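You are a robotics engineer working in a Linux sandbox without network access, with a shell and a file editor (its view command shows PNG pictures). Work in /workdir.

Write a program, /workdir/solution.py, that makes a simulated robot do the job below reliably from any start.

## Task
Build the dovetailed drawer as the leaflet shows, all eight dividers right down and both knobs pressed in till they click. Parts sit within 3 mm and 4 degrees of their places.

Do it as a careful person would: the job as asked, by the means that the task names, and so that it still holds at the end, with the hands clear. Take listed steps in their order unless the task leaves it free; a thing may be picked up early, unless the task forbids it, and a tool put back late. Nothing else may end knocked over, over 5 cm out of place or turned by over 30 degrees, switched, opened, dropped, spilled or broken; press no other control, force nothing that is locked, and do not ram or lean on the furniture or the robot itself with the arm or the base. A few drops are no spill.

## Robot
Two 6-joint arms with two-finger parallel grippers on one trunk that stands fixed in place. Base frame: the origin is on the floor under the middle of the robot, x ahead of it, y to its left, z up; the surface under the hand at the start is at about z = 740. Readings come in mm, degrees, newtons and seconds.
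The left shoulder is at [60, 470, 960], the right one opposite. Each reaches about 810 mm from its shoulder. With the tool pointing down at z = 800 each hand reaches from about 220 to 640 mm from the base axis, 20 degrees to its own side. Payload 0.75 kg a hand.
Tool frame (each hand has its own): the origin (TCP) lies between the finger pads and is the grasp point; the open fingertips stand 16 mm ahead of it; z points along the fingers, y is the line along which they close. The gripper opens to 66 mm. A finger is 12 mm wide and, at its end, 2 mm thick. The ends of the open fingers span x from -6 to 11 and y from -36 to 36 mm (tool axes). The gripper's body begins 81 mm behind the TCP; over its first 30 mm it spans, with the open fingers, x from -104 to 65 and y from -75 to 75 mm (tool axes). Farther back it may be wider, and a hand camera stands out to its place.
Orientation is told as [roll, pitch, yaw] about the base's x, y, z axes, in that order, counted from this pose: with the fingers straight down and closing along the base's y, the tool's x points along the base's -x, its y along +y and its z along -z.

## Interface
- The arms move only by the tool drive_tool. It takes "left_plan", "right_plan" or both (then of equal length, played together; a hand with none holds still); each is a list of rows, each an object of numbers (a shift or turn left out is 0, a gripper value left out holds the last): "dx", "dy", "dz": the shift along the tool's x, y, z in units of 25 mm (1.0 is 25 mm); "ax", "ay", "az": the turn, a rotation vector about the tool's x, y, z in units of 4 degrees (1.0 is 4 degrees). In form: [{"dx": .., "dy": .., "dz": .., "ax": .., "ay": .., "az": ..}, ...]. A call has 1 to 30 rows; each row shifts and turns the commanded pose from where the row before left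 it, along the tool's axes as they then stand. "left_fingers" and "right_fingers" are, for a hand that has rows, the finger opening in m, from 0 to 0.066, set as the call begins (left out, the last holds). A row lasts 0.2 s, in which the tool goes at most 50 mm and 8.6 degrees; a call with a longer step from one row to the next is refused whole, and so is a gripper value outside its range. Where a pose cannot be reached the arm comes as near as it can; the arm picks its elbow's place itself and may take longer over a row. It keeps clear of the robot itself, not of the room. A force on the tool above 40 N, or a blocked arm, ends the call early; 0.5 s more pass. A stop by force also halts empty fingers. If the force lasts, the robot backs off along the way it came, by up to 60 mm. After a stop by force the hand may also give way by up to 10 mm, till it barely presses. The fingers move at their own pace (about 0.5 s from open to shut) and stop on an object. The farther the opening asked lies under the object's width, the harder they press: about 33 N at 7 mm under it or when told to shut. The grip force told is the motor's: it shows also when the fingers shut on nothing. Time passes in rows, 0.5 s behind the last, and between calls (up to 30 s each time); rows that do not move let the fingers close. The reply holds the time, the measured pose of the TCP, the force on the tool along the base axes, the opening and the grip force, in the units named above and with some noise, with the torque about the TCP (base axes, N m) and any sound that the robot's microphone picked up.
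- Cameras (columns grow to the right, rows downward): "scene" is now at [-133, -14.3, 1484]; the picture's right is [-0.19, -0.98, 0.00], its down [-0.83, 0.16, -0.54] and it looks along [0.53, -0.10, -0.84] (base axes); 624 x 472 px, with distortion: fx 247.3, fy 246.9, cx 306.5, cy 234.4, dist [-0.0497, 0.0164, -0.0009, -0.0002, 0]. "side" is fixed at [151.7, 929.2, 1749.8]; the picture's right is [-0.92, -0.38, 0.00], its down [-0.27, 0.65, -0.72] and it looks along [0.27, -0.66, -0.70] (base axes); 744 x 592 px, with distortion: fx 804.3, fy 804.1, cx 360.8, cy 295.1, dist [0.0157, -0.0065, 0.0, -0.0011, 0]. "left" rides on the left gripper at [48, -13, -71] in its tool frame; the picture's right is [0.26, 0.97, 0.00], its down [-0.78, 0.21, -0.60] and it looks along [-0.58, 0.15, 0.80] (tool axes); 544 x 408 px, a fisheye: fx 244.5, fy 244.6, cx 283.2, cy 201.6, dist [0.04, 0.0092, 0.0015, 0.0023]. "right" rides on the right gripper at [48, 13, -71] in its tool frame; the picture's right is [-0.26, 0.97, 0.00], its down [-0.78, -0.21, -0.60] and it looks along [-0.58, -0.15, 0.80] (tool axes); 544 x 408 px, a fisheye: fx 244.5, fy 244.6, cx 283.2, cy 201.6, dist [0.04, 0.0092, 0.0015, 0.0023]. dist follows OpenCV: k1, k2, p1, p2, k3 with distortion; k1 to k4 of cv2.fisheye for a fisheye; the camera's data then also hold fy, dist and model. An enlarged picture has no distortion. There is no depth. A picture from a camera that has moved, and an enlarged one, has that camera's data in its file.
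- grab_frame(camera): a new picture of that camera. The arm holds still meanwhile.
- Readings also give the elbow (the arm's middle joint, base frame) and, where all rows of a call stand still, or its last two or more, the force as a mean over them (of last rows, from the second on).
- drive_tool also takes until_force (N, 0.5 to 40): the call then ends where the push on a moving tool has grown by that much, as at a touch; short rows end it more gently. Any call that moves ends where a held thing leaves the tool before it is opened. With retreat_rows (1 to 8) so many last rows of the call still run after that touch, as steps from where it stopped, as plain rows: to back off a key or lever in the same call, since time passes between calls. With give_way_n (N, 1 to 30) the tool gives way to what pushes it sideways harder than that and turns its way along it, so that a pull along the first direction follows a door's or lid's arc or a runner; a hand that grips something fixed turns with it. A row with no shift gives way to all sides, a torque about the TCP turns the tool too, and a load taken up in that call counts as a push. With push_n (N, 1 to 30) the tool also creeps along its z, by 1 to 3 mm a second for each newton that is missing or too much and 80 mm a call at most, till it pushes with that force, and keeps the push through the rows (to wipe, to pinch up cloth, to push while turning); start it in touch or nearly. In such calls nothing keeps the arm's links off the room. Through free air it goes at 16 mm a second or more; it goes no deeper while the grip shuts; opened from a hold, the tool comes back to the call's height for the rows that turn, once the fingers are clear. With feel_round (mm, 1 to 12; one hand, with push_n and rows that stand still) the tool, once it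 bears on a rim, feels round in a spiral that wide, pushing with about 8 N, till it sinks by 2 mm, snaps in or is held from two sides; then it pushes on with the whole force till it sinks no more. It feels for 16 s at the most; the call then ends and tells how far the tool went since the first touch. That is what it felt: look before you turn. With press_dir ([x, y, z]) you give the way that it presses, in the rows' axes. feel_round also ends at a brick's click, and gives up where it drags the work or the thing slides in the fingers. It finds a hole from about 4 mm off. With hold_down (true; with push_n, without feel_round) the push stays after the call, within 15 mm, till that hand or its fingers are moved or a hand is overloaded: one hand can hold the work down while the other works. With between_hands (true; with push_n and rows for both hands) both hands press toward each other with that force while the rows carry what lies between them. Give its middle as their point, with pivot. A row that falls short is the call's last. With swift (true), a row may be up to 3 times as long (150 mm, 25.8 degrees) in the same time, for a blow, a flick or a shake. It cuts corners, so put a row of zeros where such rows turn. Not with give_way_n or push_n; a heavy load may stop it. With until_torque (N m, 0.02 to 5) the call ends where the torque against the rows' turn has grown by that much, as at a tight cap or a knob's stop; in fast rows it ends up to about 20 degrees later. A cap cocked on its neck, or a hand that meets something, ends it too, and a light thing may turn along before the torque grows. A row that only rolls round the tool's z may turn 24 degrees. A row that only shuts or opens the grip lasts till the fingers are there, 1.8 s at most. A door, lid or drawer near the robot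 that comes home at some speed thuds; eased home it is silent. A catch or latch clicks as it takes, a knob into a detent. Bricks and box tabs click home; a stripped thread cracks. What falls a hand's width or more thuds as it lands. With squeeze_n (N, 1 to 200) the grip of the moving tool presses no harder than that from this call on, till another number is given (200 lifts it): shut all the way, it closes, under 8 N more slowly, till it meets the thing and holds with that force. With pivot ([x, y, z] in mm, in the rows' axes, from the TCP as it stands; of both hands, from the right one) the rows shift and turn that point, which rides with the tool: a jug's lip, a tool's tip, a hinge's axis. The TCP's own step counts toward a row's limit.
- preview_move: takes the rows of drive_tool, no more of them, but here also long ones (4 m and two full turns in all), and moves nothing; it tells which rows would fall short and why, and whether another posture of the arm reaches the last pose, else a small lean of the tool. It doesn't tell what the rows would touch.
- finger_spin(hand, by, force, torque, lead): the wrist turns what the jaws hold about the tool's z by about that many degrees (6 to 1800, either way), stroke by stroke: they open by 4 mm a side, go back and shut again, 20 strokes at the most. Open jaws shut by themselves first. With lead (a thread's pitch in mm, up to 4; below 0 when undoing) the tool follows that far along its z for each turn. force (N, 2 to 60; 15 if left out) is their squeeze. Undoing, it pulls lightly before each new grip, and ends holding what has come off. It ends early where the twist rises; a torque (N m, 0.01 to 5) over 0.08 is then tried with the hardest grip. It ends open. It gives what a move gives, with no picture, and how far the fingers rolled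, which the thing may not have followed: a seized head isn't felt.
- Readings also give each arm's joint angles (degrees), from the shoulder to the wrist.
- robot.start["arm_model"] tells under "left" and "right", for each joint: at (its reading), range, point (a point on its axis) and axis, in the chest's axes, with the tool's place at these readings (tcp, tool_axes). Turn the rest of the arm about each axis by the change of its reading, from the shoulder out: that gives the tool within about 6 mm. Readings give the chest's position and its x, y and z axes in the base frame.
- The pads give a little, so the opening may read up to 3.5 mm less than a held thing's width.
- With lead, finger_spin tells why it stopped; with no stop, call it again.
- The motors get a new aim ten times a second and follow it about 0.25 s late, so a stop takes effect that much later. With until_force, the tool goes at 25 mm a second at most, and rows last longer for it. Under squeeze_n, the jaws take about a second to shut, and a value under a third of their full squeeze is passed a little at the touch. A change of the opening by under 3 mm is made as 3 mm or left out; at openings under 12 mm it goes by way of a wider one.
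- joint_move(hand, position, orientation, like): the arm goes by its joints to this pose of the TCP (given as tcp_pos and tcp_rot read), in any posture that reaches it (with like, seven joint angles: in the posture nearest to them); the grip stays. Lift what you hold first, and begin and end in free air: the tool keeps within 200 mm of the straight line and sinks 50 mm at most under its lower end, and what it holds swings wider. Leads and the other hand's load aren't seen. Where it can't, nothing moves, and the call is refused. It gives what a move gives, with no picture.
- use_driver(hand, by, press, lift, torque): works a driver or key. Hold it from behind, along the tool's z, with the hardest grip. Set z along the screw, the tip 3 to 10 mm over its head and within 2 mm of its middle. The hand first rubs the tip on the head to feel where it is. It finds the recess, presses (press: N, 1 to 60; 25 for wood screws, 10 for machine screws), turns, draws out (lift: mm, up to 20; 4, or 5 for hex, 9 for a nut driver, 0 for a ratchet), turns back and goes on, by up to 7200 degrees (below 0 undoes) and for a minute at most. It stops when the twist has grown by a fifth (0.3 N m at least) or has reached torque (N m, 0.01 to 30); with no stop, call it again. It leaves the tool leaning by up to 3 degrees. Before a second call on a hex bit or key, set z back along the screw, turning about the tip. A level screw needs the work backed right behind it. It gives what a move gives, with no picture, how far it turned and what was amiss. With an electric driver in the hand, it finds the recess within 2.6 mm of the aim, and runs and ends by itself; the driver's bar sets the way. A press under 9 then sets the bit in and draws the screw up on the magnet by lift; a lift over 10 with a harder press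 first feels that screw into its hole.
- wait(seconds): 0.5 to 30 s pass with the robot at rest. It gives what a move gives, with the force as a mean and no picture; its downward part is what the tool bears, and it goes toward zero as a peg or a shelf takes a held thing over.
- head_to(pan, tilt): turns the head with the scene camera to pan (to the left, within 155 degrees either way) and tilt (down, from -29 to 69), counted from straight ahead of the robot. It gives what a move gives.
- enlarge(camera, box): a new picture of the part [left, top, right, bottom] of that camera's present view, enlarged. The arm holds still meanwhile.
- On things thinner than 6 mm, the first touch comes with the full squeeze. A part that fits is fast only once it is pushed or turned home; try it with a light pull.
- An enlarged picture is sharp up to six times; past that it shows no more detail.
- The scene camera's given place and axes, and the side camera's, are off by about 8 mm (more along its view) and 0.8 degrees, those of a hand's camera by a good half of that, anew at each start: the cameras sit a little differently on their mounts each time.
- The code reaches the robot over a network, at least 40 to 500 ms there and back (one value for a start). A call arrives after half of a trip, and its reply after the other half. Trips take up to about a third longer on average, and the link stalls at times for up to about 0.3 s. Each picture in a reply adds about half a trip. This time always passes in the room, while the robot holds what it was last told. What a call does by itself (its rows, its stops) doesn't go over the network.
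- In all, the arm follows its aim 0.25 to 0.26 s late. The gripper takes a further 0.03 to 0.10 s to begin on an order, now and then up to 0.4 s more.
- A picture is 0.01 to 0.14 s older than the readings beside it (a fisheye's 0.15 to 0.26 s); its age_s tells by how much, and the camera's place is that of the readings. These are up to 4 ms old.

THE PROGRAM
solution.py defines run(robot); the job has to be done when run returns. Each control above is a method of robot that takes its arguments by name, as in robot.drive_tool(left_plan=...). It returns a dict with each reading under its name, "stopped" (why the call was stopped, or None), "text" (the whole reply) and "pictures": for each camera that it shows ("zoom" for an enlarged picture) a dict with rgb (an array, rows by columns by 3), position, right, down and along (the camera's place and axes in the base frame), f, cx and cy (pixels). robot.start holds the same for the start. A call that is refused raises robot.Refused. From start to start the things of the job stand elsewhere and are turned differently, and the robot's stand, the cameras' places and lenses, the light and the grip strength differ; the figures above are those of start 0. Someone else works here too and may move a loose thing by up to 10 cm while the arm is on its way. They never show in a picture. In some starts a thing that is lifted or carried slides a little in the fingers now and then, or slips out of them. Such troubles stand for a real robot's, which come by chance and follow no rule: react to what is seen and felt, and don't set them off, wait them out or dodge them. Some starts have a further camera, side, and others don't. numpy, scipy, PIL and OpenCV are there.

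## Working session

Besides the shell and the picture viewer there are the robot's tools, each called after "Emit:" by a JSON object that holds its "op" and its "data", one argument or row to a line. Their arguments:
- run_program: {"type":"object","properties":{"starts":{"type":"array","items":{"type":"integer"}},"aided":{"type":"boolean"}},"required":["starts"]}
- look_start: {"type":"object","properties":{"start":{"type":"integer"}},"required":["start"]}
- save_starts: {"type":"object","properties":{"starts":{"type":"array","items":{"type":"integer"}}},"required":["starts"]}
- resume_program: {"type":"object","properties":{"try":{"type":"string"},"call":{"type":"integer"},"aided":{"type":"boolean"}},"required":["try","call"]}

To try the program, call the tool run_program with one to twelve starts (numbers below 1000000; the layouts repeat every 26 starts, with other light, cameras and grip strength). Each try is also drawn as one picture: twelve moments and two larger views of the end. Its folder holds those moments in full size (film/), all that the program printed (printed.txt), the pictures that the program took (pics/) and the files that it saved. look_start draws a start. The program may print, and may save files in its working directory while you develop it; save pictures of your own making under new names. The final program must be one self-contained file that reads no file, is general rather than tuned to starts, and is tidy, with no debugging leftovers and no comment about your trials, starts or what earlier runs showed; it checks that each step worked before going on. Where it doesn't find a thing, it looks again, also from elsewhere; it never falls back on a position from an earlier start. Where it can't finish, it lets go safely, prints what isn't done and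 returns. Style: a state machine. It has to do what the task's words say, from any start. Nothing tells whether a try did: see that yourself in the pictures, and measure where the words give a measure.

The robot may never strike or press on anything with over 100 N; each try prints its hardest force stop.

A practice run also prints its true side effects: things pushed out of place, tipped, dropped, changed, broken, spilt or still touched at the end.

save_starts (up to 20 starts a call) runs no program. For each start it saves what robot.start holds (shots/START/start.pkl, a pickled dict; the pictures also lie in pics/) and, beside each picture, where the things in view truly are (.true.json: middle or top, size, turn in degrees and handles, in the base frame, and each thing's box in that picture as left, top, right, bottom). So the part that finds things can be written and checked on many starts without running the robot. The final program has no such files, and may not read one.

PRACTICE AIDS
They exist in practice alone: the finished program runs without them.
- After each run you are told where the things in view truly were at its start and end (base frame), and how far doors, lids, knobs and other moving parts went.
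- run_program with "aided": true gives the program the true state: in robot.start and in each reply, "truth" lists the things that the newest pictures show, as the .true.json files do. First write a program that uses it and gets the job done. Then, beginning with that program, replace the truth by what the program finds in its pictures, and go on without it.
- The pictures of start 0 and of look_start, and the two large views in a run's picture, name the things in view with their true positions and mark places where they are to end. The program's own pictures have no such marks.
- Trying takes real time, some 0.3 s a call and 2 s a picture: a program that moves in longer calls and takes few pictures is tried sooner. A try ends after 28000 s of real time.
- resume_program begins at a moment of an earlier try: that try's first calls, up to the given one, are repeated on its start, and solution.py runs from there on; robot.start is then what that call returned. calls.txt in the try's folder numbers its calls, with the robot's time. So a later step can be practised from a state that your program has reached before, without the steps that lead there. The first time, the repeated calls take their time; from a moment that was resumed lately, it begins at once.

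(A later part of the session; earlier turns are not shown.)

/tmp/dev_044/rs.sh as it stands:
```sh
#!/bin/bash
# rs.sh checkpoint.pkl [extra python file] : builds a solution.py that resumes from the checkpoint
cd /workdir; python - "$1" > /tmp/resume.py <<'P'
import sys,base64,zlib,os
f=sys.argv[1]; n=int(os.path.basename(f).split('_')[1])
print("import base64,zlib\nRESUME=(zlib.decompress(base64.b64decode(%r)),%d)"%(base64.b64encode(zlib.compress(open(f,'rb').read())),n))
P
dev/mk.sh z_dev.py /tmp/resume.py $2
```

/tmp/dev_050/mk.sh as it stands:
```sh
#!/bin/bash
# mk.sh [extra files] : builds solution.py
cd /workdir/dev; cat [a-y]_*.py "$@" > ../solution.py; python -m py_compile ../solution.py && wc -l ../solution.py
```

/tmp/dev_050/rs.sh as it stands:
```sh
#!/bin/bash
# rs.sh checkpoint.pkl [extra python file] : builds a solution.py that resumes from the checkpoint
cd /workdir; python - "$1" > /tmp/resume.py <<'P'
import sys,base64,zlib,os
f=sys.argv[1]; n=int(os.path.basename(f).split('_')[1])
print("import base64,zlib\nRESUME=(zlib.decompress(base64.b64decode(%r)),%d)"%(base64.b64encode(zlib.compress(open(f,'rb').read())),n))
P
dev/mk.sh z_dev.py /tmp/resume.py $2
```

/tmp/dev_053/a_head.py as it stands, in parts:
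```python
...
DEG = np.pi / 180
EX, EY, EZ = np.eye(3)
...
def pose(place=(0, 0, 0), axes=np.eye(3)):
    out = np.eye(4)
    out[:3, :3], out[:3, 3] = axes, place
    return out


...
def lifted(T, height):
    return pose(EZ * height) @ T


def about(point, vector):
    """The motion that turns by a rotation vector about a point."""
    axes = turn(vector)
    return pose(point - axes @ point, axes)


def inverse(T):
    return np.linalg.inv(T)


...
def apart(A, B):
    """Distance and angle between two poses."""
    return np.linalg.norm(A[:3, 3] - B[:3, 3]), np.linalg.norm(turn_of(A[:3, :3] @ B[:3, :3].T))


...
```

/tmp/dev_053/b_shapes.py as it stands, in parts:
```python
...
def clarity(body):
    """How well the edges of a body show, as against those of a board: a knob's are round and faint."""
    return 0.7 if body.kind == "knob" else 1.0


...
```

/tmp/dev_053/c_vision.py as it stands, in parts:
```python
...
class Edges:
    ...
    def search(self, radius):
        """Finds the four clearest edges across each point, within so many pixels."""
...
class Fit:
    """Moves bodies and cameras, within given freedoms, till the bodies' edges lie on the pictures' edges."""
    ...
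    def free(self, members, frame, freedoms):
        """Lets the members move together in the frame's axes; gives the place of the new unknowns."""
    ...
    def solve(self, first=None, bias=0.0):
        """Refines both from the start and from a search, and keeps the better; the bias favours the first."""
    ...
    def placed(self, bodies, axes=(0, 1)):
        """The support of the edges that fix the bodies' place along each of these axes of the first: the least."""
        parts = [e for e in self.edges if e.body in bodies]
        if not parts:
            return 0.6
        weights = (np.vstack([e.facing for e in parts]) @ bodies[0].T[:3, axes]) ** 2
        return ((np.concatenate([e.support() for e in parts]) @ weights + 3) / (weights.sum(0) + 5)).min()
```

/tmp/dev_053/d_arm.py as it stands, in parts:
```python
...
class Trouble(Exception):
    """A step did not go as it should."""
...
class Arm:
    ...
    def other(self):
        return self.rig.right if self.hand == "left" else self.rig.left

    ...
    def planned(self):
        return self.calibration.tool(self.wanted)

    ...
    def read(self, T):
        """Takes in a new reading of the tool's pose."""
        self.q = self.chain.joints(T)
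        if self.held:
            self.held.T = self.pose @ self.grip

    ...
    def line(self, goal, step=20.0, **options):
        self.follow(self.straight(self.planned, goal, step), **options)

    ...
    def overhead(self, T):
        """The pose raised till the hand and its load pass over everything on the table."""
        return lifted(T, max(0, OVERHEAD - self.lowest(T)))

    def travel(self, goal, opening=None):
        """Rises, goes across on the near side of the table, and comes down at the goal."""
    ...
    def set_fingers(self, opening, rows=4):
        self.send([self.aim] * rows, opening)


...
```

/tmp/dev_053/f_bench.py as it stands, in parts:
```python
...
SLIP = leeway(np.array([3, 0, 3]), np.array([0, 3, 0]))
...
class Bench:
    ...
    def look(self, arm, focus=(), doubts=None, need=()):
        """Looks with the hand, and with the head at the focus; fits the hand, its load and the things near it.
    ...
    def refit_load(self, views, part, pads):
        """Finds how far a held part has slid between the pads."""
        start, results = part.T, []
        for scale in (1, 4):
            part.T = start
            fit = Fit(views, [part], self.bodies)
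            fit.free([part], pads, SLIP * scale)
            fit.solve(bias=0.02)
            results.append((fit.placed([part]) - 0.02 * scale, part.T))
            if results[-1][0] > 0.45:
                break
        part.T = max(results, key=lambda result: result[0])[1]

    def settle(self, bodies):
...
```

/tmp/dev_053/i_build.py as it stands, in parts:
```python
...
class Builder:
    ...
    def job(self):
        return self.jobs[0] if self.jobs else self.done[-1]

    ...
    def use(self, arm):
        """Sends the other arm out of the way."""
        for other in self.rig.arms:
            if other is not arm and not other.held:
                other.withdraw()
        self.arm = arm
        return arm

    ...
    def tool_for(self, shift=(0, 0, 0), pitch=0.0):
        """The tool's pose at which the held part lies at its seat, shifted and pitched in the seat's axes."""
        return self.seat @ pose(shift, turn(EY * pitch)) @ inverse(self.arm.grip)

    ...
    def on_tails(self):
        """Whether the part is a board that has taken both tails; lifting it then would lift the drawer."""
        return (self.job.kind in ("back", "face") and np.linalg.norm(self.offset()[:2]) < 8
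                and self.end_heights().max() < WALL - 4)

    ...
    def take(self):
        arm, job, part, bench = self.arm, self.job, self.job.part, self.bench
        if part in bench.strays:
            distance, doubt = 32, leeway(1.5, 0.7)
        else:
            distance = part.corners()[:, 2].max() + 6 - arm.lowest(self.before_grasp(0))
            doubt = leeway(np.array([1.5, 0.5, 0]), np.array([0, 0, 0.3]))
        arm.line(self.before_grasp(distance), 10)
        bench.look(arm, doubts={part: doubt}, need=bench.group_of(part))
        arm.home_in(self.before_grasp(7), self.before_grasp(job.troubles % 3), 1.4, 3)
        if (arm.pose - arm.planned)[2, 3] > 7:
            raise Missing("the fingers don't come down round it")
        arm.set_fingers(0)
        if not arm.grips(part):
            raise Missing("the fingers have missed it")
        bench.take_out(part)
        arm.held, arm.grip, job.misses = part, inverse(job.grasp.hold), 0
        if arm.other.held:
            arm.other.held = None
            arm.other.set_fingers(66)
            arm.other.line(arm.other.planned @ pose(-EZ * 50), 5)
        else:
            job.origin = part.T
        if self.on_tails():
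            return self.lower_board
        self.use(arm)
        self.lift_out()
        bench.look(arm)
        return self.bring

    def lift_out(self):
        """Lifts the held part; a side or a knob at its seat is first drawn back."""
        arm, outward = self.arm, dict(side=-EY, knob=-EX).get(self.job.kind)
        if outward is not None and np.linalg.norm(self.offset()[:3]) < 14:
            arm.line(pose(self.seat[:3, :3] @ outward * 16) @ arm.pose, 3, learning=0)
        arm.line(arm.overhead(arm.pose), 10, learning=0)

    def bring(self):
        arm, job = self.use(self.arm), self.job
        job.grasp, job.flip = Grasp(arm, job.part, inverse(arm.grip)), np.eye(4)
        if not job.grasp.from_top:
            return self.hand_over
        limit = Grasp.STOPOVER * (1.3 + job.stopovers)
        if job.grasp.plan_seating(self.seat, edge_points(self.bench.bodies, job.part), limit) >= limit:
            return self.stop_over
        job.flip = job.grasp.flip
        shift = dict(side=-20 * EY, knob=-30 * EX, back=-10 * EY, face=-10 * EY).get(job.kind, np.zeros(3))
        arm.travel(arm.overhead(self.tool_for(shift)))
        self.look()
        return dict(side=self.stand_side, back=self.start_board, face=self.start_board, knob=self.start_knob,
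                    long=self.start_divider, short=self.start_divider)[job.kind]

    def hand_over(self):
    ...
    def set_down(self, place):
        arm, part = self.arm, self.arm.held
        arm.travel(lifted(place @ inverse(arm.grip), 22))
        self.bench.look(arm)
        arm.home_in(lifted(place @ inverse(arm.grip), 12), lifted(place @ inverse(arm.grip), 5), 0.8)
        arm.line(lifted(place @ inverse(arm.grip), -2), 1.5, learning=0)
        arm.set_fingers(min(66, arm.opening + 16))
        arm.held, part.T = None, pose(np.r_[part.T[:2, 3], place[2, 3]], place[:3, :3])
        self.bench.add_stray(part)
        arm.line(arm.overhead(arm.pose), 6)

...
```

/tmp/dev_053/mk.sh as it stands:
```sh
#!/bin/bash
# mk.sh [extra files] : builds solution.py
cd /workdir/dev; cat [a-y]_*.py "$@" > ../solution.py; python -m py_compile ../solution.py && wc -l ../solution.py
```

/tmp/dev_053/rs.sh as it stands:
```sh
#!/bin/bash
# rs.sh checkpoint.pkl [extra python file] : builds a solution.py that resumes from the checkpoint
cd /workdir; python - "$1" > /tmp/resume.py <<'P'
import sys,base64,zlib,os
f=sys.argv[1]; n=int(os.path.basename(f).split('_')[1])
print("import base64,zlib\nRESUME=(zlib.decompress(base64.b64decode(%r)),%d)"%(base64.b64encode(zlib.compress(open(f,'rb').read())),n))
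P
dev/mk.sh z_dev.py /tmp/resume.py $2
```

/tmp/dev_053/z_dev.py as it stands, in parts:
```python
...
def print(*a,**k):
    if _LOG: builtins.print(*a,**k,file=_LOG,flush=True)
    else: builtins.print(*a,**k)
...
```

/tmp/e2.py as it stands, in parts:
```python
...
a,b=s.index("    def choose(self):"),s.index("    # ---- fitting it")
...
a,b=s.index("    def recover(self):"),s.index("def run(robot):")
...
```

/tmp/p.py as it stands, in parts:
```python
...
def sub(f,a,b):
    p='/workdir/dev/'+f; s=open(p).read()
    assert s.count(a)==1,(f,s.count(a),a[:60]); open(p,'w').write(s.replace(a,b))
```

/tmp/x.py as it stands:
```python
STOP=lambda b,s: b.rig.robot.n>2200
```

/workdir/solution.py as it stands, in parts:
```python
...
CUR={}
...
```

View /workdir/pics/m.png

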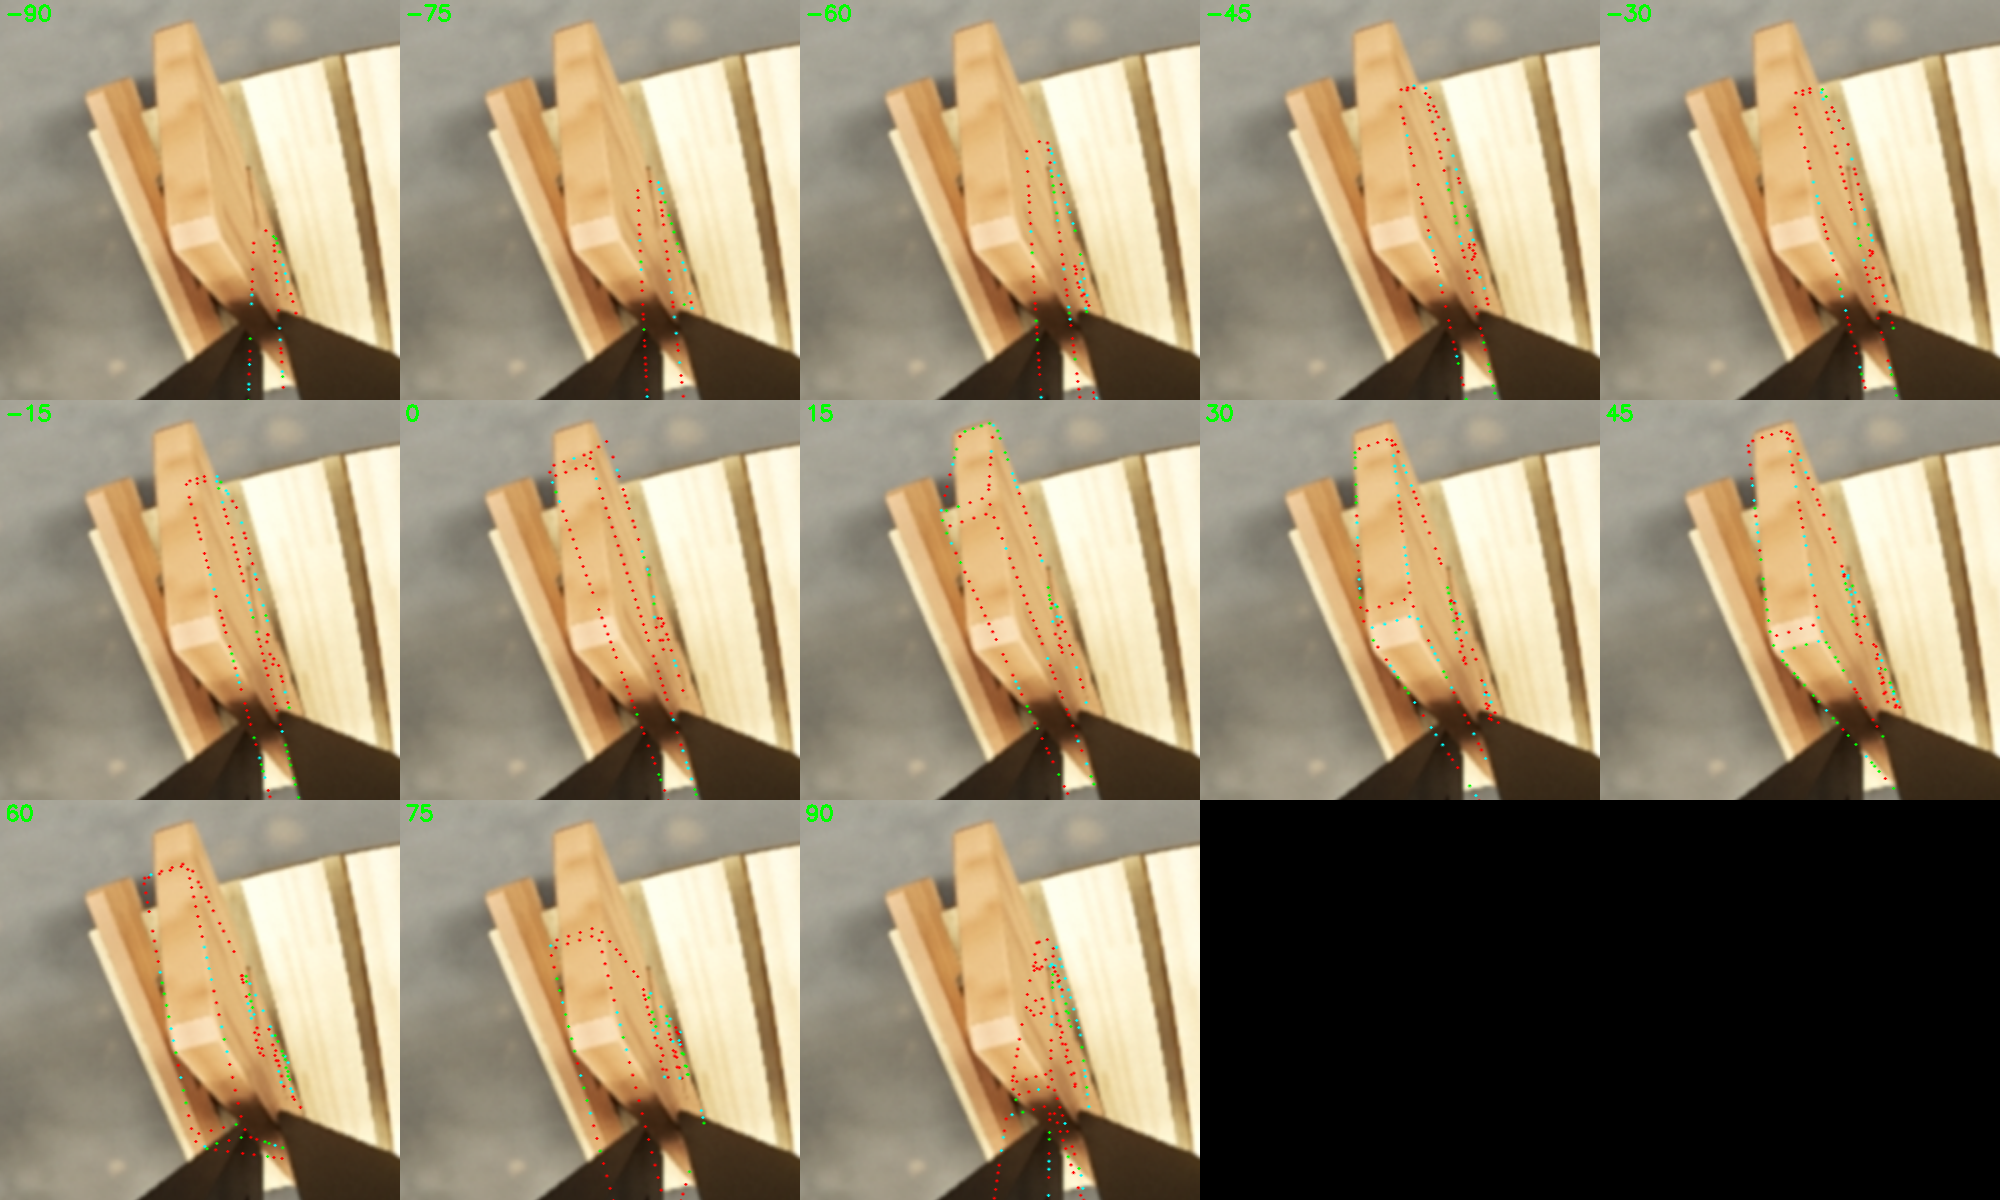

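```bash
cd /workdir; cat > /tmp/sl2.py <<'E'
import glob,re,collections
C=collections.Counter(); N=collections.Counter()
for f in sorted(glob.glob('runs/04[2-9]_*/log.txt')+glob.glob('runs/05*/log.txt')):
    L=open(f).read().split('\n'); st=None; k=0
    for i,l in enumerate(L):
        m=re.match(r'\[(\d+)\] (\w+) ?(.*?) t=',l)
        if m: st=m.group(2); job=m.group(3); k=0; continue
        if l.startswith('  look') and st:
            k+=1; N[st,k]+=1
            if 'FAILED' in l:
                C[st,k]+=1
                if st in('take','bring'): print(f[5:-8],st,k,job,l.strip())
            g=re.search(r'grip \[([^\]]*)\]',l)
            if g:
                v=[float(x) for x in g.group(1).split()]
                if abs(v[4])>5 or abs(v[2])>5 or abs(v[0])>5: print('    slide',f[5:-8],st,job,v)
        if 'left the tool' in l and 'STOP' in l: print('    out  ',f[5:-8],st,job,l.strip()[:40])
print({k:(C[k],N[k]) for k in C})
E
python /tmp/sl2.py
```

```text
    out   043_start53 take the back STOP 133 stopped in row 9 (left hand): t
    slide 043_start53 take the back [10.3, 0.1, 0.4, -0.1, 0.5, 0.3]
    slide 043_start53 hand_over the back [10.4, -0.0, 0.1, 0.0, -0.3, -0.1]
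    out   043_start54 take the near side STOP 75 stopped in row 6 (left hand): th
    slide 043_start54 bring knob 2 [-0.6, -0.1, 0.9, -0.0, 5.6, -0.0]
    slide 043_start54 level_divider long divider 1 [-0.6, 0.0, 0.7, -0.1, 5.4, 0.0]
    slide 043_start54 bring long divider 1 [-3.2, 0.0, 1.2, -0.2, 19.8, 0.0]
    out   043_start56 take long divider 2 STOP 397 stopped in row 6 (left hand): t
    slide 043_start56 take short divider 2 [2.0, 0.0, 9.2, -0.3, 5.8, 0.0]
    out   043_start57 take the face STOP 195 stopped in row 6 (right hand): 
    slide 043_start57 bring long divider 2 [-1.7, 0.1, 1.3, 0.1, 6.7, 0.1]
    out   043_start58 take the face STOP 215 stopped in row 10 (right hand):
    out   043_start73 take the near side STOP 193 stopped in row 6 (left hand): t
043_start73 take 1 the near side look 219 FAILED the side is not where it should be (support 0.20)
043_start73 take 1 the near side look 239 FAILED the side is not where it should be (support 0.20)
043_start73 take 1 the near side look 251 FAILED the side is not where it should be (support 0.18)
    out   043_start76 take the near side STOP 106 stopped in row 10 (right hand):
    slide 044_start102 bring the far side [1.0, -0.0, 3.3, 0.1, -7.5, 0.2]
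    out   044_start84 bring the near side STOP 95 stopped in row 17 (right hand): 
    slide 049_start105 bring short divider 2 [-0.5, 0.0, 2.2, -0.3, 5.5, -0.1]
    slide 049_start107 bring short divider 4 [-0.7, -0.0, 1.6, -0.1, 5.1, -0.2]
    slide 049_start107 take short divider 5 [-0.6, 0.0, 9.1, -0.2, 8.7, -0.1]
    out   049_start108 take the back STOP 136 stopped in row 10 (left hand): 
    slide 049_start110 take knob 2 [-2.3, -0.2, 0.3, 0.1, 5.6, 0.0]
    slide 049_start112 bring the back [0.8, 0.1, 5.1, 0.4, -5.4, 0.1]
    slide 049_start113 take short divider 3 [0.0, 0.0, 9.6, -0.1, 4.7, -0.1]
    slide 049_start115 take short divider 3 [2.9, -0.1, 12.7, 0.4, 6.4, 0.0]
    out   050_start116 take the near side STOP 94 stopped in row 10 (right hand): 
    slide 050_start118 bring short divider 1 [-0.8, -0.0, 1.4, -0.3, 6.1, -0.2]
    slide 050_start120 bring the back [3.2, -0.1, 22.6, 0.3, -1.7, -0.2]
050_start121 take 1 the back look 172 FAILED the back is not where it should be
    slide 050_start123 take the back [-3.5, -0.1, 5.5, 0.4, -1.0, 0.2]
050_start125 take 1 the back look 196 FAILED the back is not where it should be
    out   053_start130 take the back STOP 141 stopped in row 10 (left hand): 
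    slide 053_start130 take short divider 1 [0.7, -0.0, 9.0, -0.0, 7.9, -0.2]
    slide 053_start130 take short divider 5 [0.1, 0.0, 8.9, 0.1, 5.4, -0.1]
053_start135 take 2 short divider 4 look 566 FAILED the short is not where it should be
    out   053_start135 bring short divider 4 STOP 570 stopped in row 17 (right hand):
053_start135 take 1 short divider 5 look 680 FAILED the short_holder is not where it should be
{('reach', 1): (46, 824), ('lower_divider', 1): (1, 370), ('take', 1): (6, 778), ('hand_over', 1): (1, 21), ('revisit', 1): (26, 179), ('slide_bottom', 1): (3, 130), ('draw_clear', 1): (1, 7), ('pinch_knob', 1): (1, 97), ('take', 2): (1, 705), ('search', 1): (5, 139)}
```

```bash
cd /workdir; cat /tmp/plan.py; sed -n 1,211p dev/b_shapes.py | grep -n -A32 "FINGER\b\|def finger\|BLADES" | head -90
```

```text
exec(open('/workdir/dev/off.py').read())
class Fake:
    def __init__(s,n): s.start=start(n)
def world(n):
    B=Builder(Fake(n)); b=B.bench; tb=truth_bodies(n)
    for g in b.groups:
        t=next(x for x in tb if x.kind==g[0].kind); tb.remove(t); put(g,t.T)
    return B,b
def slide(b):
    k=0
    while k<12:
        s=Sliding(b); d=s.plan()
        if d is None: break
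        b.bottom.T=d[2]; k+=1
    b.bottom.T=flat(*b.bottom.T[:3,3],wrap(yaw_of(b.bottom.T),np.pi)); return k,s.cost
class Go(Exception): pass
def travel(*a,**k): raise Go()
def tag(B,g):
    if g.part.kind not in DIVIDERS: return ''
    end=g.lead*g.part.solid.high[0]; S=B.seat@g.flip
    return "i"*int((S[:3,3]-g.arm.chain.shoulder)@S[:3,0]*end<0)+"u"*int(g.hold[0,0]*end<0)+"c"*int(g.cramped)
if __name__=='__main__':
  for n in eval(sys.argv[1]):
    t=time.time(); B,b=world(n); k,c=slide(b); out='%2d drags %d cost %4.1f site %3.0f %4.0f %3.0f |'%(n,k,c,*b.bottom.T[:2,3],yaw_of(b.bottom.T)/DEG)
    Arm.withdraw=lambda s:None; Arm.travel=travel
    def sd(place):
        p=B.arm.held; B.arm.held=None; p.T=place; b.add_stray(p)
    B.set_down=sd
    while B.jobs:
        B.choose(); j=B.job; g=j.grasp; B.arm=g.arm; p=j.part; out+=' %2.0f'%g.cost+'d'*(g.drop>0)+tag(B,g)
        b.take_out(p); g.arm.held=p; g.arm.grip=inverse(g.hold)
        try:
            B.bring()(); out+='(stop %.0f %.0f %.0f)'%(*p.T[:2,3],yaw_of(p.T)/DEG); continue
        except Go: pass
        p.T=B.seat; g.arm.held=None; B.join(); B.done.append(B.jobs.pop(0))
        if len(B.done)<3: put(b.built,pose(-EX*6)@b.bottom.T)
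    print(out,'%.0fs'%(time.time()-t),flush=True)
160:def finger_corners(side):
161-    """In the tool's axes, with the pad at y = 0: the blade, and the knuckle behind it."""
162-    blade = box((-2.4, 7.5), (0, 1.7 * side), [TIP]) + box((-24.3, 19.6), (6 * side, 28.5 * side), [-45])
163-    return blade, box((-25, 28), (6 * side, 35 * side), (-81, -40))
164-
165-
166:def finger_solid(side):
167-    """The blade alone, with the edges of its front part."""
168-    solid = Solid(finger_corners(side)[:1])
169-    solid.rank[solid.point[:, 2] < -35] = np.inf
170-    return solid
171-
172-
173-def shade(*pieces):
174-    """A solid that only hides things or stands in the way."""
175-    return Solid(pieces, edges=False)
176-
177-
178:BLADES = {side: finger_solid(side) for side in (-1, 1)}
179-FINGERS = {side: shade(*finger_corners(side)) for side in (-1, 1)}
180-PALM = shade(box((-35, 35), (-75, 75), (-111, -81)), box((-104, -35), (-30, 30), (-135, -81)),
181-             box((-40, 65), (-40, 40), (-215, -83)))
182-LINK = shade(box((-35, 35), (-40, 40), (-30, 330)))
183-DECK = shade(box((-300, 178), (-700, 700), (700, 832)))
184-SOLIDS = dict(
185-    bottom=bottom_solid(), side=side_solid(), back=board_solid(THICKNESS["back"]),
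186-    face=board_solid(THICKNESS["face"], [(np.array([x, -9, HOLE_HEIGHT]), -EY, 5.0) for x in (-HOLE_AT, HOLE_AT)]),
187-    long=divider_solid(117.6, SHORT_AT, True), short=divider_solid(77.7, LONG_AT, False), knob=knob_solid(),
188-    long_holder=holder_solid(100, 3), short_holder=holder_solid(65, 5), tray=tray_solid())
189-
190-
191-class Body:
192-    """A solid at a place."""
193-
194-    def __init__(self, kind, T, solid=None):
195-        self.kind, self.T, self.solid = kind, T, solid or SOLIDS[kind]
196-
197-    def corners(self, margin=0.0):
198-        return carry(self.T, box(*np.c_[self.solid.low - margin, self.solid.high + margin]))
199-
200-    def centre(self):
201-        return carry(self.T, self.solid.middle)
202-
203-
204-def clarity(body):
205-    """How well the edges of a body show, as against those of a board: a knob's are round and faint."""
206-    return 0.7 if body.kind == "knob" else 1.0
207-
208-
209-def span(part, hold):
210-    """How far apart the pads are on a part, with the tool at this pose in the part's frame."""
```

```bash
cd /workdir; python /tmp/plan.py "range(0,26,3)" > /tmp/pl14.txt & sed 's/^class Fake/Grasp.PLACES["short"]=(DIVIDER-18,Grasp.PLACES["short"][1])\nclass Fake/' /tmp/plan.py > /tmp/plan18.py; python /tmp/plan18.py "range(0,26,3)" > /tmp/pl18.txt; wait; cut -d'|' -f2 /tmp/pl14.txt; echo; cut -d'|' -f2 /tmp/pl18.txt; grep -h -A1 "reach short" runs/053_start13[0-2]/log.txt | grep grasp
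```

```text
  grasp right tilt 20 at -16 open 24/16 cost 6.4 drop 0 top True inner True unseen False
  grasp right tilt 15 at -16 open 24/24 cost 1.4 drop 0 top True inner True unseen False
  grasp right tilt 15 at -16 open 24/20 cost 0.7 drop 0 top True inner True unseen False
  grasp right tilt 5 at -20 open 24/28 cost 0.1 drop 0 top True inner True unseen False
  grasp right tilt 5 at -20 open 28/28 cost 0.1 drop 0 top True inner True unseen False
  grasp right tilt -20 at 16 open 24/20 cost 4.3 drop 0 top True inner True unseen False
  grasp right tilt -15 at 16 open 24/20 cost 1.3 drop 0 top True inner True unseen False
  grasp right tilt -15 at 16 open 28/20 cost 0.6 drop 0 top True inner True unseen False
  grasp right tilt -5 at 20 open 24/24 cost 0.1 drop 0 top True inner True unseen False
  grasp right tilt -5 at 20 open 28/20 cost 0.1 drop 0 top True inner True unseen False
  grasp right tilt -15 at 16 open 24/20 cost 0.6 drop 0 top True inner True unseen False
  grasp right tilt -5 at 20 open 24/20 cost 0.2 drop 0 top True inner True unseen False
  grasp right tilt -5 at 20 open 24/28 cost 0.1 drop 0 top True inner True unseen False
  grasp right tilt -5 at 20 open 24/20 cost 0.1 drop 0 top True inner True unseen False
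  grasp right tilt -5 at 20 open 28/28 cost 0.1 drop 0 top True inner True unseen FalseTraceback (most recent call last):
  File "/tmp/plan18.py", line 31, in <module>
    B.choose(); j=B.job; g=j.grasp; B.arm=g.arm; p=j.part; out+=' %2.0f'%g.cost+'d'*(g.drop>0)+tag(B,g)
                                          ^^^^^
AttributeError: 'NoneType' object has no attribute 'arm'
Traceback (most recent call last):
  File "/tmp/plan.py", line 30, in <module>
    B.choose(); j=B.job; g=j.grasp; B.arm=g.arm; p=j.part; out+=' %2.0f'%g.cost+'d'*(g.drop>0)+tag(B,g)
                                          ^^^^^
AttributeError: 'NoneType' object has no attribute 'arm'
```

```bash
cd /workdir; sed -i 's/k,c=slide(b); out=/k,c=slide(b); B.sited=True; out=/' /tmp/plan.py; python /tmp/plan.py "range(0,26,3)" > /tmp/pl14.txt & sed 's/^class Fake/Grasp.PLACES["short"]=(DIVIDER-18,Grasp.PLACES["short"][1])\nclass Fake/' /tmp/plan.py > /tmp/plan18.py; python /tmp/plan18.py "range(0,26,3)" > /tmp/pl18.txt; wait; cut -d'|' -f2 /tmp/pl14.txt; echo; cut -d'|' -f2 /tmp/pl18.txt
```

```text
  2  2  0  0  3  3  3  1  0  4i  1i  1i  0i  0i 38s
  3  0  0  0  0  0  3  1  0  2i  1i  0i  0i  0i 43s
  2  1  1  1  5  9  3  1  0  3i  1i  1i  0i  0i 45s
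  5  5  0  0  2  2  3  1  0  3i  1i  0i  0i  0i 41s
  2  0  0  0  3  4  7i  3  1  1i  0i  0i  0i  0i 39s
  1  3  0  0  3  3  2  1  0 10i  2i  1i  0i  0i 47s
  2  1  0  0  1  3  3  2  2  2i  1i  0i  0i  0i 40s
  4  0  0  0  4  6  3  1  0  3i  1i  1i  0i  0i 40s
  1  1  0  3  5 34  1  0  0 11i  4i  1i  1i  0i 54s

  2  2  0  0  3  3  3  1  0 10i  3i  1i  1i  1i 43s
  3  0  0  0  0  0  3  1  0  4i  2i  1i  1i  0i 51s
  2  1  1  1  5  9  3  1  0  5i  3i  1i  1i  1i 52s
  5  5  0  0  2  2  3  1  0  4i  3i  1i  1i  0i 46s
  2  0  0  0  3  4  7i  3  1  2i  1i  1i  0i  0i 46s
  1  3  0  0  3  3  2  1  0 12di  3i  2i  1i  1i 53s
  2  1  0  0  1  3  3  2  2  4i  2i  1i  1i  1i 46s
  4  0  0  0  4  6  3  1  0  4i  3i  1i  1i  1i 48s
  1  1  0  3  5 34  1  0  0 12di  5i  3i  2i  1i 56s
```

```bash
cd /workdir; sed -n 1,30p dev/a_head.py; cat > /tmp/e.py <<'E'
exec(open('/tmp/p.py').read())
sub('i_build.py','''            arm.other.line(arm.other.planned @ pose(-EZ * 50), 5)
        else:
            job.origin = part.T
        if self.on_tails():
            return self.lower_board
        self.use(arm)
        self.lift_out()
        bench.look(arm)
        return self.bring
''','''            arm.other.line(arm.other.planned @ pose(-EZ * 50), 5)
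            bench.look(self.use(arm))
            return self.bring
        job.origin = part.T
        return self.lower_board if self.on_tails() else self.lift

    def lift(self):
        """Lifts the part and looks how it hangs. One that has swung down in the fingers is put back, to be taken anew."""
        arm, grip, height = self.arm, self.arm.grip, self.arm.planned[2, 3]
        self.lift_out()
        with suppress(Missing):
            self.bench.look(arm)
            if apart(grip, arm.grip)[1] < 20 * DEG:
                return self.bring
        arm.grip = grip
        arm.line(lifted(arm.planned, height + 2 - arm.planned[2, 3]), 4, learning=0)
        arm.set_fingers(self.job.grasp.opening)
        raise Trouble("it does not hang in the fingers as it was taken")
''')
sub('i_build.py','''        arm.travel(arm.overhead(self.tool_for(shift)))
        self.look()
''','''        arm.travel(arm.overhead(self.tool_for(shift)))
        self.look()
        if apart(inverse(job.grasp.hold), arm.grip)[1] > 10 * DEG:
            raise Trouble("it has turned in the fingers")
''')
sub('i_build.py','''        arm.travel(lifted(place @ inverse(arm.grip), 22))
        self.bench.look(arm)
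''','''        arm.travel(lifted(place @ inverse(arm.grip), 22))
        with suppress(Missing):
            self.bench.look(arm)
''')
sub('f_bench.py','''        """Finds how far a held part has slid between the pads."""
        start, results = part.T, []
        for scale in (1, 4):
            part.T = start
            fit = Fit(views, [part], self.bodies)
            fit.free([part], pads, SLIP * scale)
            fit.solve(bias=0.02)
            results.append((fit.placed([part]) - 0.02 * scale, part.T))
            if results[-1][0] > 0.45:
                break
        part.T = max(results, key=lambda result: result[0])[1]
''','''        """Finds how far a held part has slid between the pads or, failing that, has swung round them."""
        start, best, place = part.T, -1, part.T
        for scale, swing in [(1, 0), (4, 0)] + [(4, swing) for swing in (20, -20, 40, -40, 60, -60)]:
            if best > (0.3 * clarity(part) if swing else 0.45):
                break
            part.T = about(pads[:3, 3], pads[:3, 1] * swing * DEG) @ start
            fit = Fit(views, [part], self.bodies)
            fit.free([part], pads, SLIP * scale)
            score = fit.solve(bias=0.02).placed([part]) - 0.02 * scale - 0.002 * abs(swing)
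            if score > best:
                best, place = score, part.T
        part.T = place
''')
E
python /tmp/e.py; cat /tmp/p.py
```

```text
"""Builds the dovetailed drawer of the leaflet with two arms.

Every part is a known solid. Its place is found by fitting the solid's edges to the pictures of the
head camera and the hand cameras; a held part is brought over its seat by looking at both together.
Lengths are in mm and angles in radians, unless a name says otherwise. Poses are 4 x 4 matrices.
"""
import cv2
import numpy as np
from scipy.spatial import ConvexHull
from scipy.spatial.transform import Rotation

DEG = np.pi / 180
EX, EY, EZ = np.eye(3)
TABLE = 740.0


# ---------------------------------------------------------------- poses

def turn(vector):
    """Rotation matrix of a rotation vector."""
    return cv2.Rodrigues(np.asarray(vector, float))[0]


def turn_of(matrix):
    """Rotation vector of a rotation matrix (or of a pose)."""
    return Rotation.from_matrix(matrix[:3, :3]).as_rotvec()


def pose(place=(0, 0, 0), axes=np.eye(3)):
    out = np.eye(4)
import sys
def sub(f,a,b):
    p='/workdir/dev/'+f; s=open(p).read()
    assert s.count(a)==1,(f,s.count(a),a[:60]); open(p,'w').write(s.replace(a,b))
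```

```bash
cd /workdir; python - <<'E'
exec(open('/tmp/p.py').read())
sub('a_head.py','"""\nimport cv2\n','"""\nfrom contextlib import suppress\n\nimport cv2\n')
E
cat > /tmp/xs.py <<'E'
STOP=lambda b,s: len(b.done)>CUR.setdefault('d',len(b.done)) or b.rig.robot.n>800
E
dev/rs.sh runs/053_start135/ck_0561_take.pkl /tmp/xs.py; python -c "
import ast;ast.parse(open('/workdir/solution.py').read())"
```

```text
2608 ../solution.py
```

Emit:
{"op": "resume_program", "data": {
  "try": "053_start135",
  "call": 561
}}

```text
start 135: the program ran to its end; ended at 1226 s after 59 calls; force stops 0; side effects: none; picture: runs/054_start135/film.png
truly, at the start (base frame, mm): oak drawer bottom middle [477.0, -13.0, 745.0], turned 100.0 degrees; dovetailed side middle [471.0, 149.0, 768.0], turned -93.0 degrees; dovetailed side middle [563.0, -174.0, 768.0], turned 85.0 degrees; ash back board middle [601.0, 362.0, 768.0], turned 6.0 degrees; walnut face board middle [537.0, -479.0, 768.0], turned -177.0 degrees; long divider middle [487.0, 296.0, 767.0], turned 4.0 degrees; long divider middle [489.0, 262.0, 767.0], turned 4.0 degrees; long divider middle [491.0, 227.0, 767.0], turned 4.0 degrees; short divider middle [367.0, -265.0, 767.0], turned 8.0 degrees; short divider middle [372.0, -299.0, 767.0], turned 8.0 degrees; short divider middle [376.0, -334.0, 767.0], turned 8.0 degrees; short divider middle [381.0, -369.0, 767.0], turned 8.0 degrees; short divider middle [386.0, -403.0, 767.0], turned 8.0 degrees; turned knob middle [520.0, -246.0, 760.0], turned -84.0 degrees; turned knob middle [526.0, -306.0, 760.0], turned -84.0 degrees; wide grooved holder middle [376.0, -334.0, 749.0], turned -82.0 degrees
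truly, at the end (base frame, mm): oak drawer bottom middle [378.0, 0.0, 745.0], turned -177.0 degrees; dovetailed side middle [500.0, 5.0, 768.0], turned -177.0 degrees; dovetailed side middle [257.0, -6.0, 768.0], turned 3.0 degrees; ash back board middle [374.0, 83.0, 768.0], turned -178.0 degrees; walnut face board middle [383.0, -85.0, 768.0], turned 3.0 degrees; long divider middle [381.0, -40.0, 770.0], turned 3.0 degrees; long divider middle [376.0, 38.0, 770.0], turned -177.0 degrees; long divider middle [379.0, -1.0, 770.0], turned -177.0 degrees; short divider middle [457.0, 3.0, 770.0], turned 93.0 degrees; short divider middle [418.0, 1.0, 770.0], turned 93.0 degrees; short divider middle [378.0, -1.0, 770.0], turned 93.0 degrees; short divider middle [339.0, -2.0, 770.0], turned 93.0 degrees; short divider middle [386.0, -405.0, 767.0], turned 8.0 degrees; turned knob middle [443.0, -99.0, 768.0], turned 3.0 degrees; turned knob middle [325.0, -105.0, 768.0], turned 3.0 degrees; knob cradle middle [522.0, -276.0, 746.0], turned -84.0 degrees
END real 227 left 1 [('short divider 4', 1)]
```

```bash
cd /workdir; cut -c1-200 runs/054_start135/log.txt | head -50
```

```text
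[561] take short divider 4 t=1098 real=0
  move 562 r 3 miss [ 1.1 -0.2  1.0  0.1 -0.3  0.0] F [ 1.0  2.0  5.0] w 24.2 
  look 562 corr [ 0.2  0.1 -0.2 -0.1 -0.1  0.0] sup 0.71 part 0.56/157 pl 0.55 foc 0.60  2s
  move 564 r 8 miss [ 0.3 -0.6 -0.1 -0.1 -0.1  0.1] F [ 4.0  0.0  6.0] w 24.2 
[565] lift short divider 4 t=1105 real=9
  move 566 r 8 miss [-0.3 -0.5 -0.4  0.2  0.2 -0.1] F [-2.0 -0.0 -8.0] w 5.3  off [-370.5  -23.3   68.6   -0.1   -0.3   94.8]
  look 566 corr [ 0.1  0.0 -0.1 -0.1  0.1  0.1] sup 0.71 part 0.46/154 pl 0.47 foc 0.60 grip [-4.3 -0.0 17.2  0.1 44.0 -0.5]  off [-372.5    2.4   50.3   36.5  -33.5   90.4] 2s
  move 568 r 18 miss [ 1.4  0.4  5.3  0.3 -0.7  0.1] F [-3.0 -1.0 22.0] w 5.3  off [-369.0  -27.2    4.6   -0.8    0.4   95.3]
short divider 4: it does not hang in the fingers as it was taken
[569] recover short divider 4 t=1116 real=28
  move 570 r 8 miss [ 1.1  1.1 -0.8  0.2 -0.3 -0.0] F [-2.0  0.0 -8.0] w 24.2 
[571] survey short divider 4 t=1119 real=31
  move 572 r 14 miss [-0.0  0.5 -0.1  0.0 -0.1  0.1] F [-8.0  4.0 -6.0] w 24.2 
[575] choose short divider 4 t=1123 real=48
[575] search short divider 4 t=1123 real=48
   fallen short 0.67 [ 388.2 -369.5  767.4] [-171.3   -0.0    0.5]
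  move 578 r 12 miss [-1.2 -1.6  0.3 -0.3  0.3 -0.2] F [-1.0 -0.0  4.0] w 66.0 
  look 578 corr [ 0.2  0.1  0.6  0.0 -0.0  0.0] sup 0.64 part 0.00/0 pl 0.60 foc 0.60  2s
   fallen short 0.67 [ 388.4 -369.6  767.3] [-171.3    0.0    0.4]
[579] choose short divider 4 t=1143 real=77
[579] reach short divider 4 t=1143 real=81
  grasp right tilt -5 at 20 open 24/24 cost 0.1 drop 0 top True inner True unseen False
  move 580 r 7 miss [ 0.8  0.9 -0.3 -0.1 -0.1  0.3] F [ 2.0  0.0  5.0] w 24.0 
  look 581 corr [-0.2  0.2 -0.4 -0.1  0.1  0.1] sup 0.73 0.80 part 0.67/295 pl 0.66 foc 0.66  3s
[583] take short divider 4 t=1158 real=94
  move 584 r 4 miss [ 0.2 -0.3  2.4 -0.2 -0.2 -0.1] F [ 3.0  0.0  6.0] w 24.0 
  look 584 corr [ 0.0  0.4 -0.4 -0.0 -0.0 -0.0] sup 0.72 part 0.57/151 pl 0.56 foc 0.60  1s
  move 586 r 11 miss [-0.6 -0.8 -0.6 -0.1  0.3 -0.3] F [-1.0  1.0  5.0] w 24.0 
[587] lift short divider 4 t=1166 real=104
  move 588 r 8 miss [ 0.9  0.4 -1.2  0.1 -0.3 -0.0] F [-1.0 -1.0 -8.0] w 5.3  off [-370.6  -28.4   68.0    0.4    1.0   95.0]
  look 588 corr [ 0.0  0.2 -0.6 -0.0  0.1 -0.0] sup 0.75 part 0.54/131 pl 0.53 foc 0.60 grip [-1.0 -0.0 -1.5 -0.1 -0.2 -0.1]  off [-370.3  -29.7   69.0    0.3    1.0   95.0] 2s
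[589] bring short divider 4 t=1169 real=108
  move 590 r 21 miss [ 1.9  0.1 -0.8  0.3  0.1  0.0] F [ -8.0 -13.0  -1.0] w 5.3  off [-0.2  1.8 68.3 -0.0  0.3  0.0]
  look 590 corr [ 0.6  0.1 -0.3  0.0  0.2 -0.1] sup 0.72 0.77 part 0.73/277 pl 0.68 foc 0.72 grip [ 0.0  0.0 -0.1  0.1 -0.3  0.0]  off [-0.3  1.6 68.2 -0.1  0.6 -0.3] 5s
     ends [-0.5  1.1 22.3 -0.5  1.9 24.0]
[592] start_divider short divider 4 t=1175 real=120
  move 593 r 5 miss [-0.1  0.5  1.2  0.1 -0.2 -0.0] F [ 9.0 14.0 -2.0] w 5.3  off [-13.1   0.1  62.6   0.2   7.0   0.0]
  look 593 corr [ 0.4  0.0 -0.4  0.0  0.1 -0.1] sup 0.69 0.77 part 0.72/286 pl 0.68 foc 0.71 grip [ 0.1  0.0  0.0  0.1  0.3  0.0]  off [-12.8   0.5  62.1   0.3   6.8  -0.1] 4s
     ends [-14.3   0.4   7.9 -15.4   0.7  26.2]
  move 596 r 9 miss [-0.1  0.5  0.8 -0.2 -0.2  0.0] F [ 9.0 13.0 -3.0] w 5.3  off [-6.1 -2.4 48.3 -0.4  6.8 -0.0]
  move 597 r 6 miss [-0.0  0.3  1.3 -0.0 -0.2  0.1] F [ 9.0 13.0 -2.0] w 5.3  off [-0.5 -2.4 48.8 -0.4  7.0  0.1]
  move 598 r 6 miss [-1.7  0.3  1.2  0.1  0.4 -0.0] F [ 6.0 12.0 -3.0] w 5.3  off [-0.2  0.8 48.8  0.3  7.2 -0.0]
  move 599 r 3 miss [-3.1  0.1  1.2 -0.1  0.7 -0.3] F [ 3.0  9.0 -3.0] w 5.3  off [ 0.1  1.6 48.7  0.6  7.0 -0.3]
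  move 600 r 6 miss [ 0.2 -0.4  1.2 -0.1 -0.3 -0.1] F [ 7.0 11.0 -4.0] w 5.3  off [ 0.8  0.6 48.7  0.4  6.9 -0.0]
  look 600 corr [ 0.2 -0.2 -0.2  0.0  0.0  0.1] sup 0.70 0.75 part 0.70/279 pl 0.67 foc 0.70 grip [ 0.0  0.1 -0.1  0.1 -0.6  0.2]  off [ 0.5  0.8 48.8  0.4  7.5 -0.2] 4s
     ends [ 0.7  0.5 -6.4 -0.7  1.2 14.0]
[602] level_divider short divider 4 t=1191 real=155
  move 603 r 10 miss [-0.1 -0.1 -1.0 -0.1  0.0  0.2] F [ -8.0 -12.0   1.0] w 5.3  off [ 0.1  1.1 41.5  0.1  5.4 -0.7]
  move 604 r 10 miss [-0.1 -0.1 -0.1 -0.2 -0.4 -0.1] F [-4.0 -7.0  2.0] w 5.3  off [ 0.3 -1.1 40.8  0.2  4.2  0.9]
  move 605 r 10 miss [-1.0  0.1  0.5 -0.1 -0.0  0.4] F [-5.0 -9.0  2.0] w 5.3  off [-0.1  0.1 40.0  0.2  3.3 -0.5]
```

```bash
cd /workdir; rm -rf /tmp/dev_054; cp -r dev /tmp/dev_054; dev/mk.sh z_dev.py /tmp/x.py; df -h /workdir | tail -1; du -sh runs
```

```text
2606 ../solution.py
/dev/vda        252G   12G   70G  14% /
9.6G	runs
```

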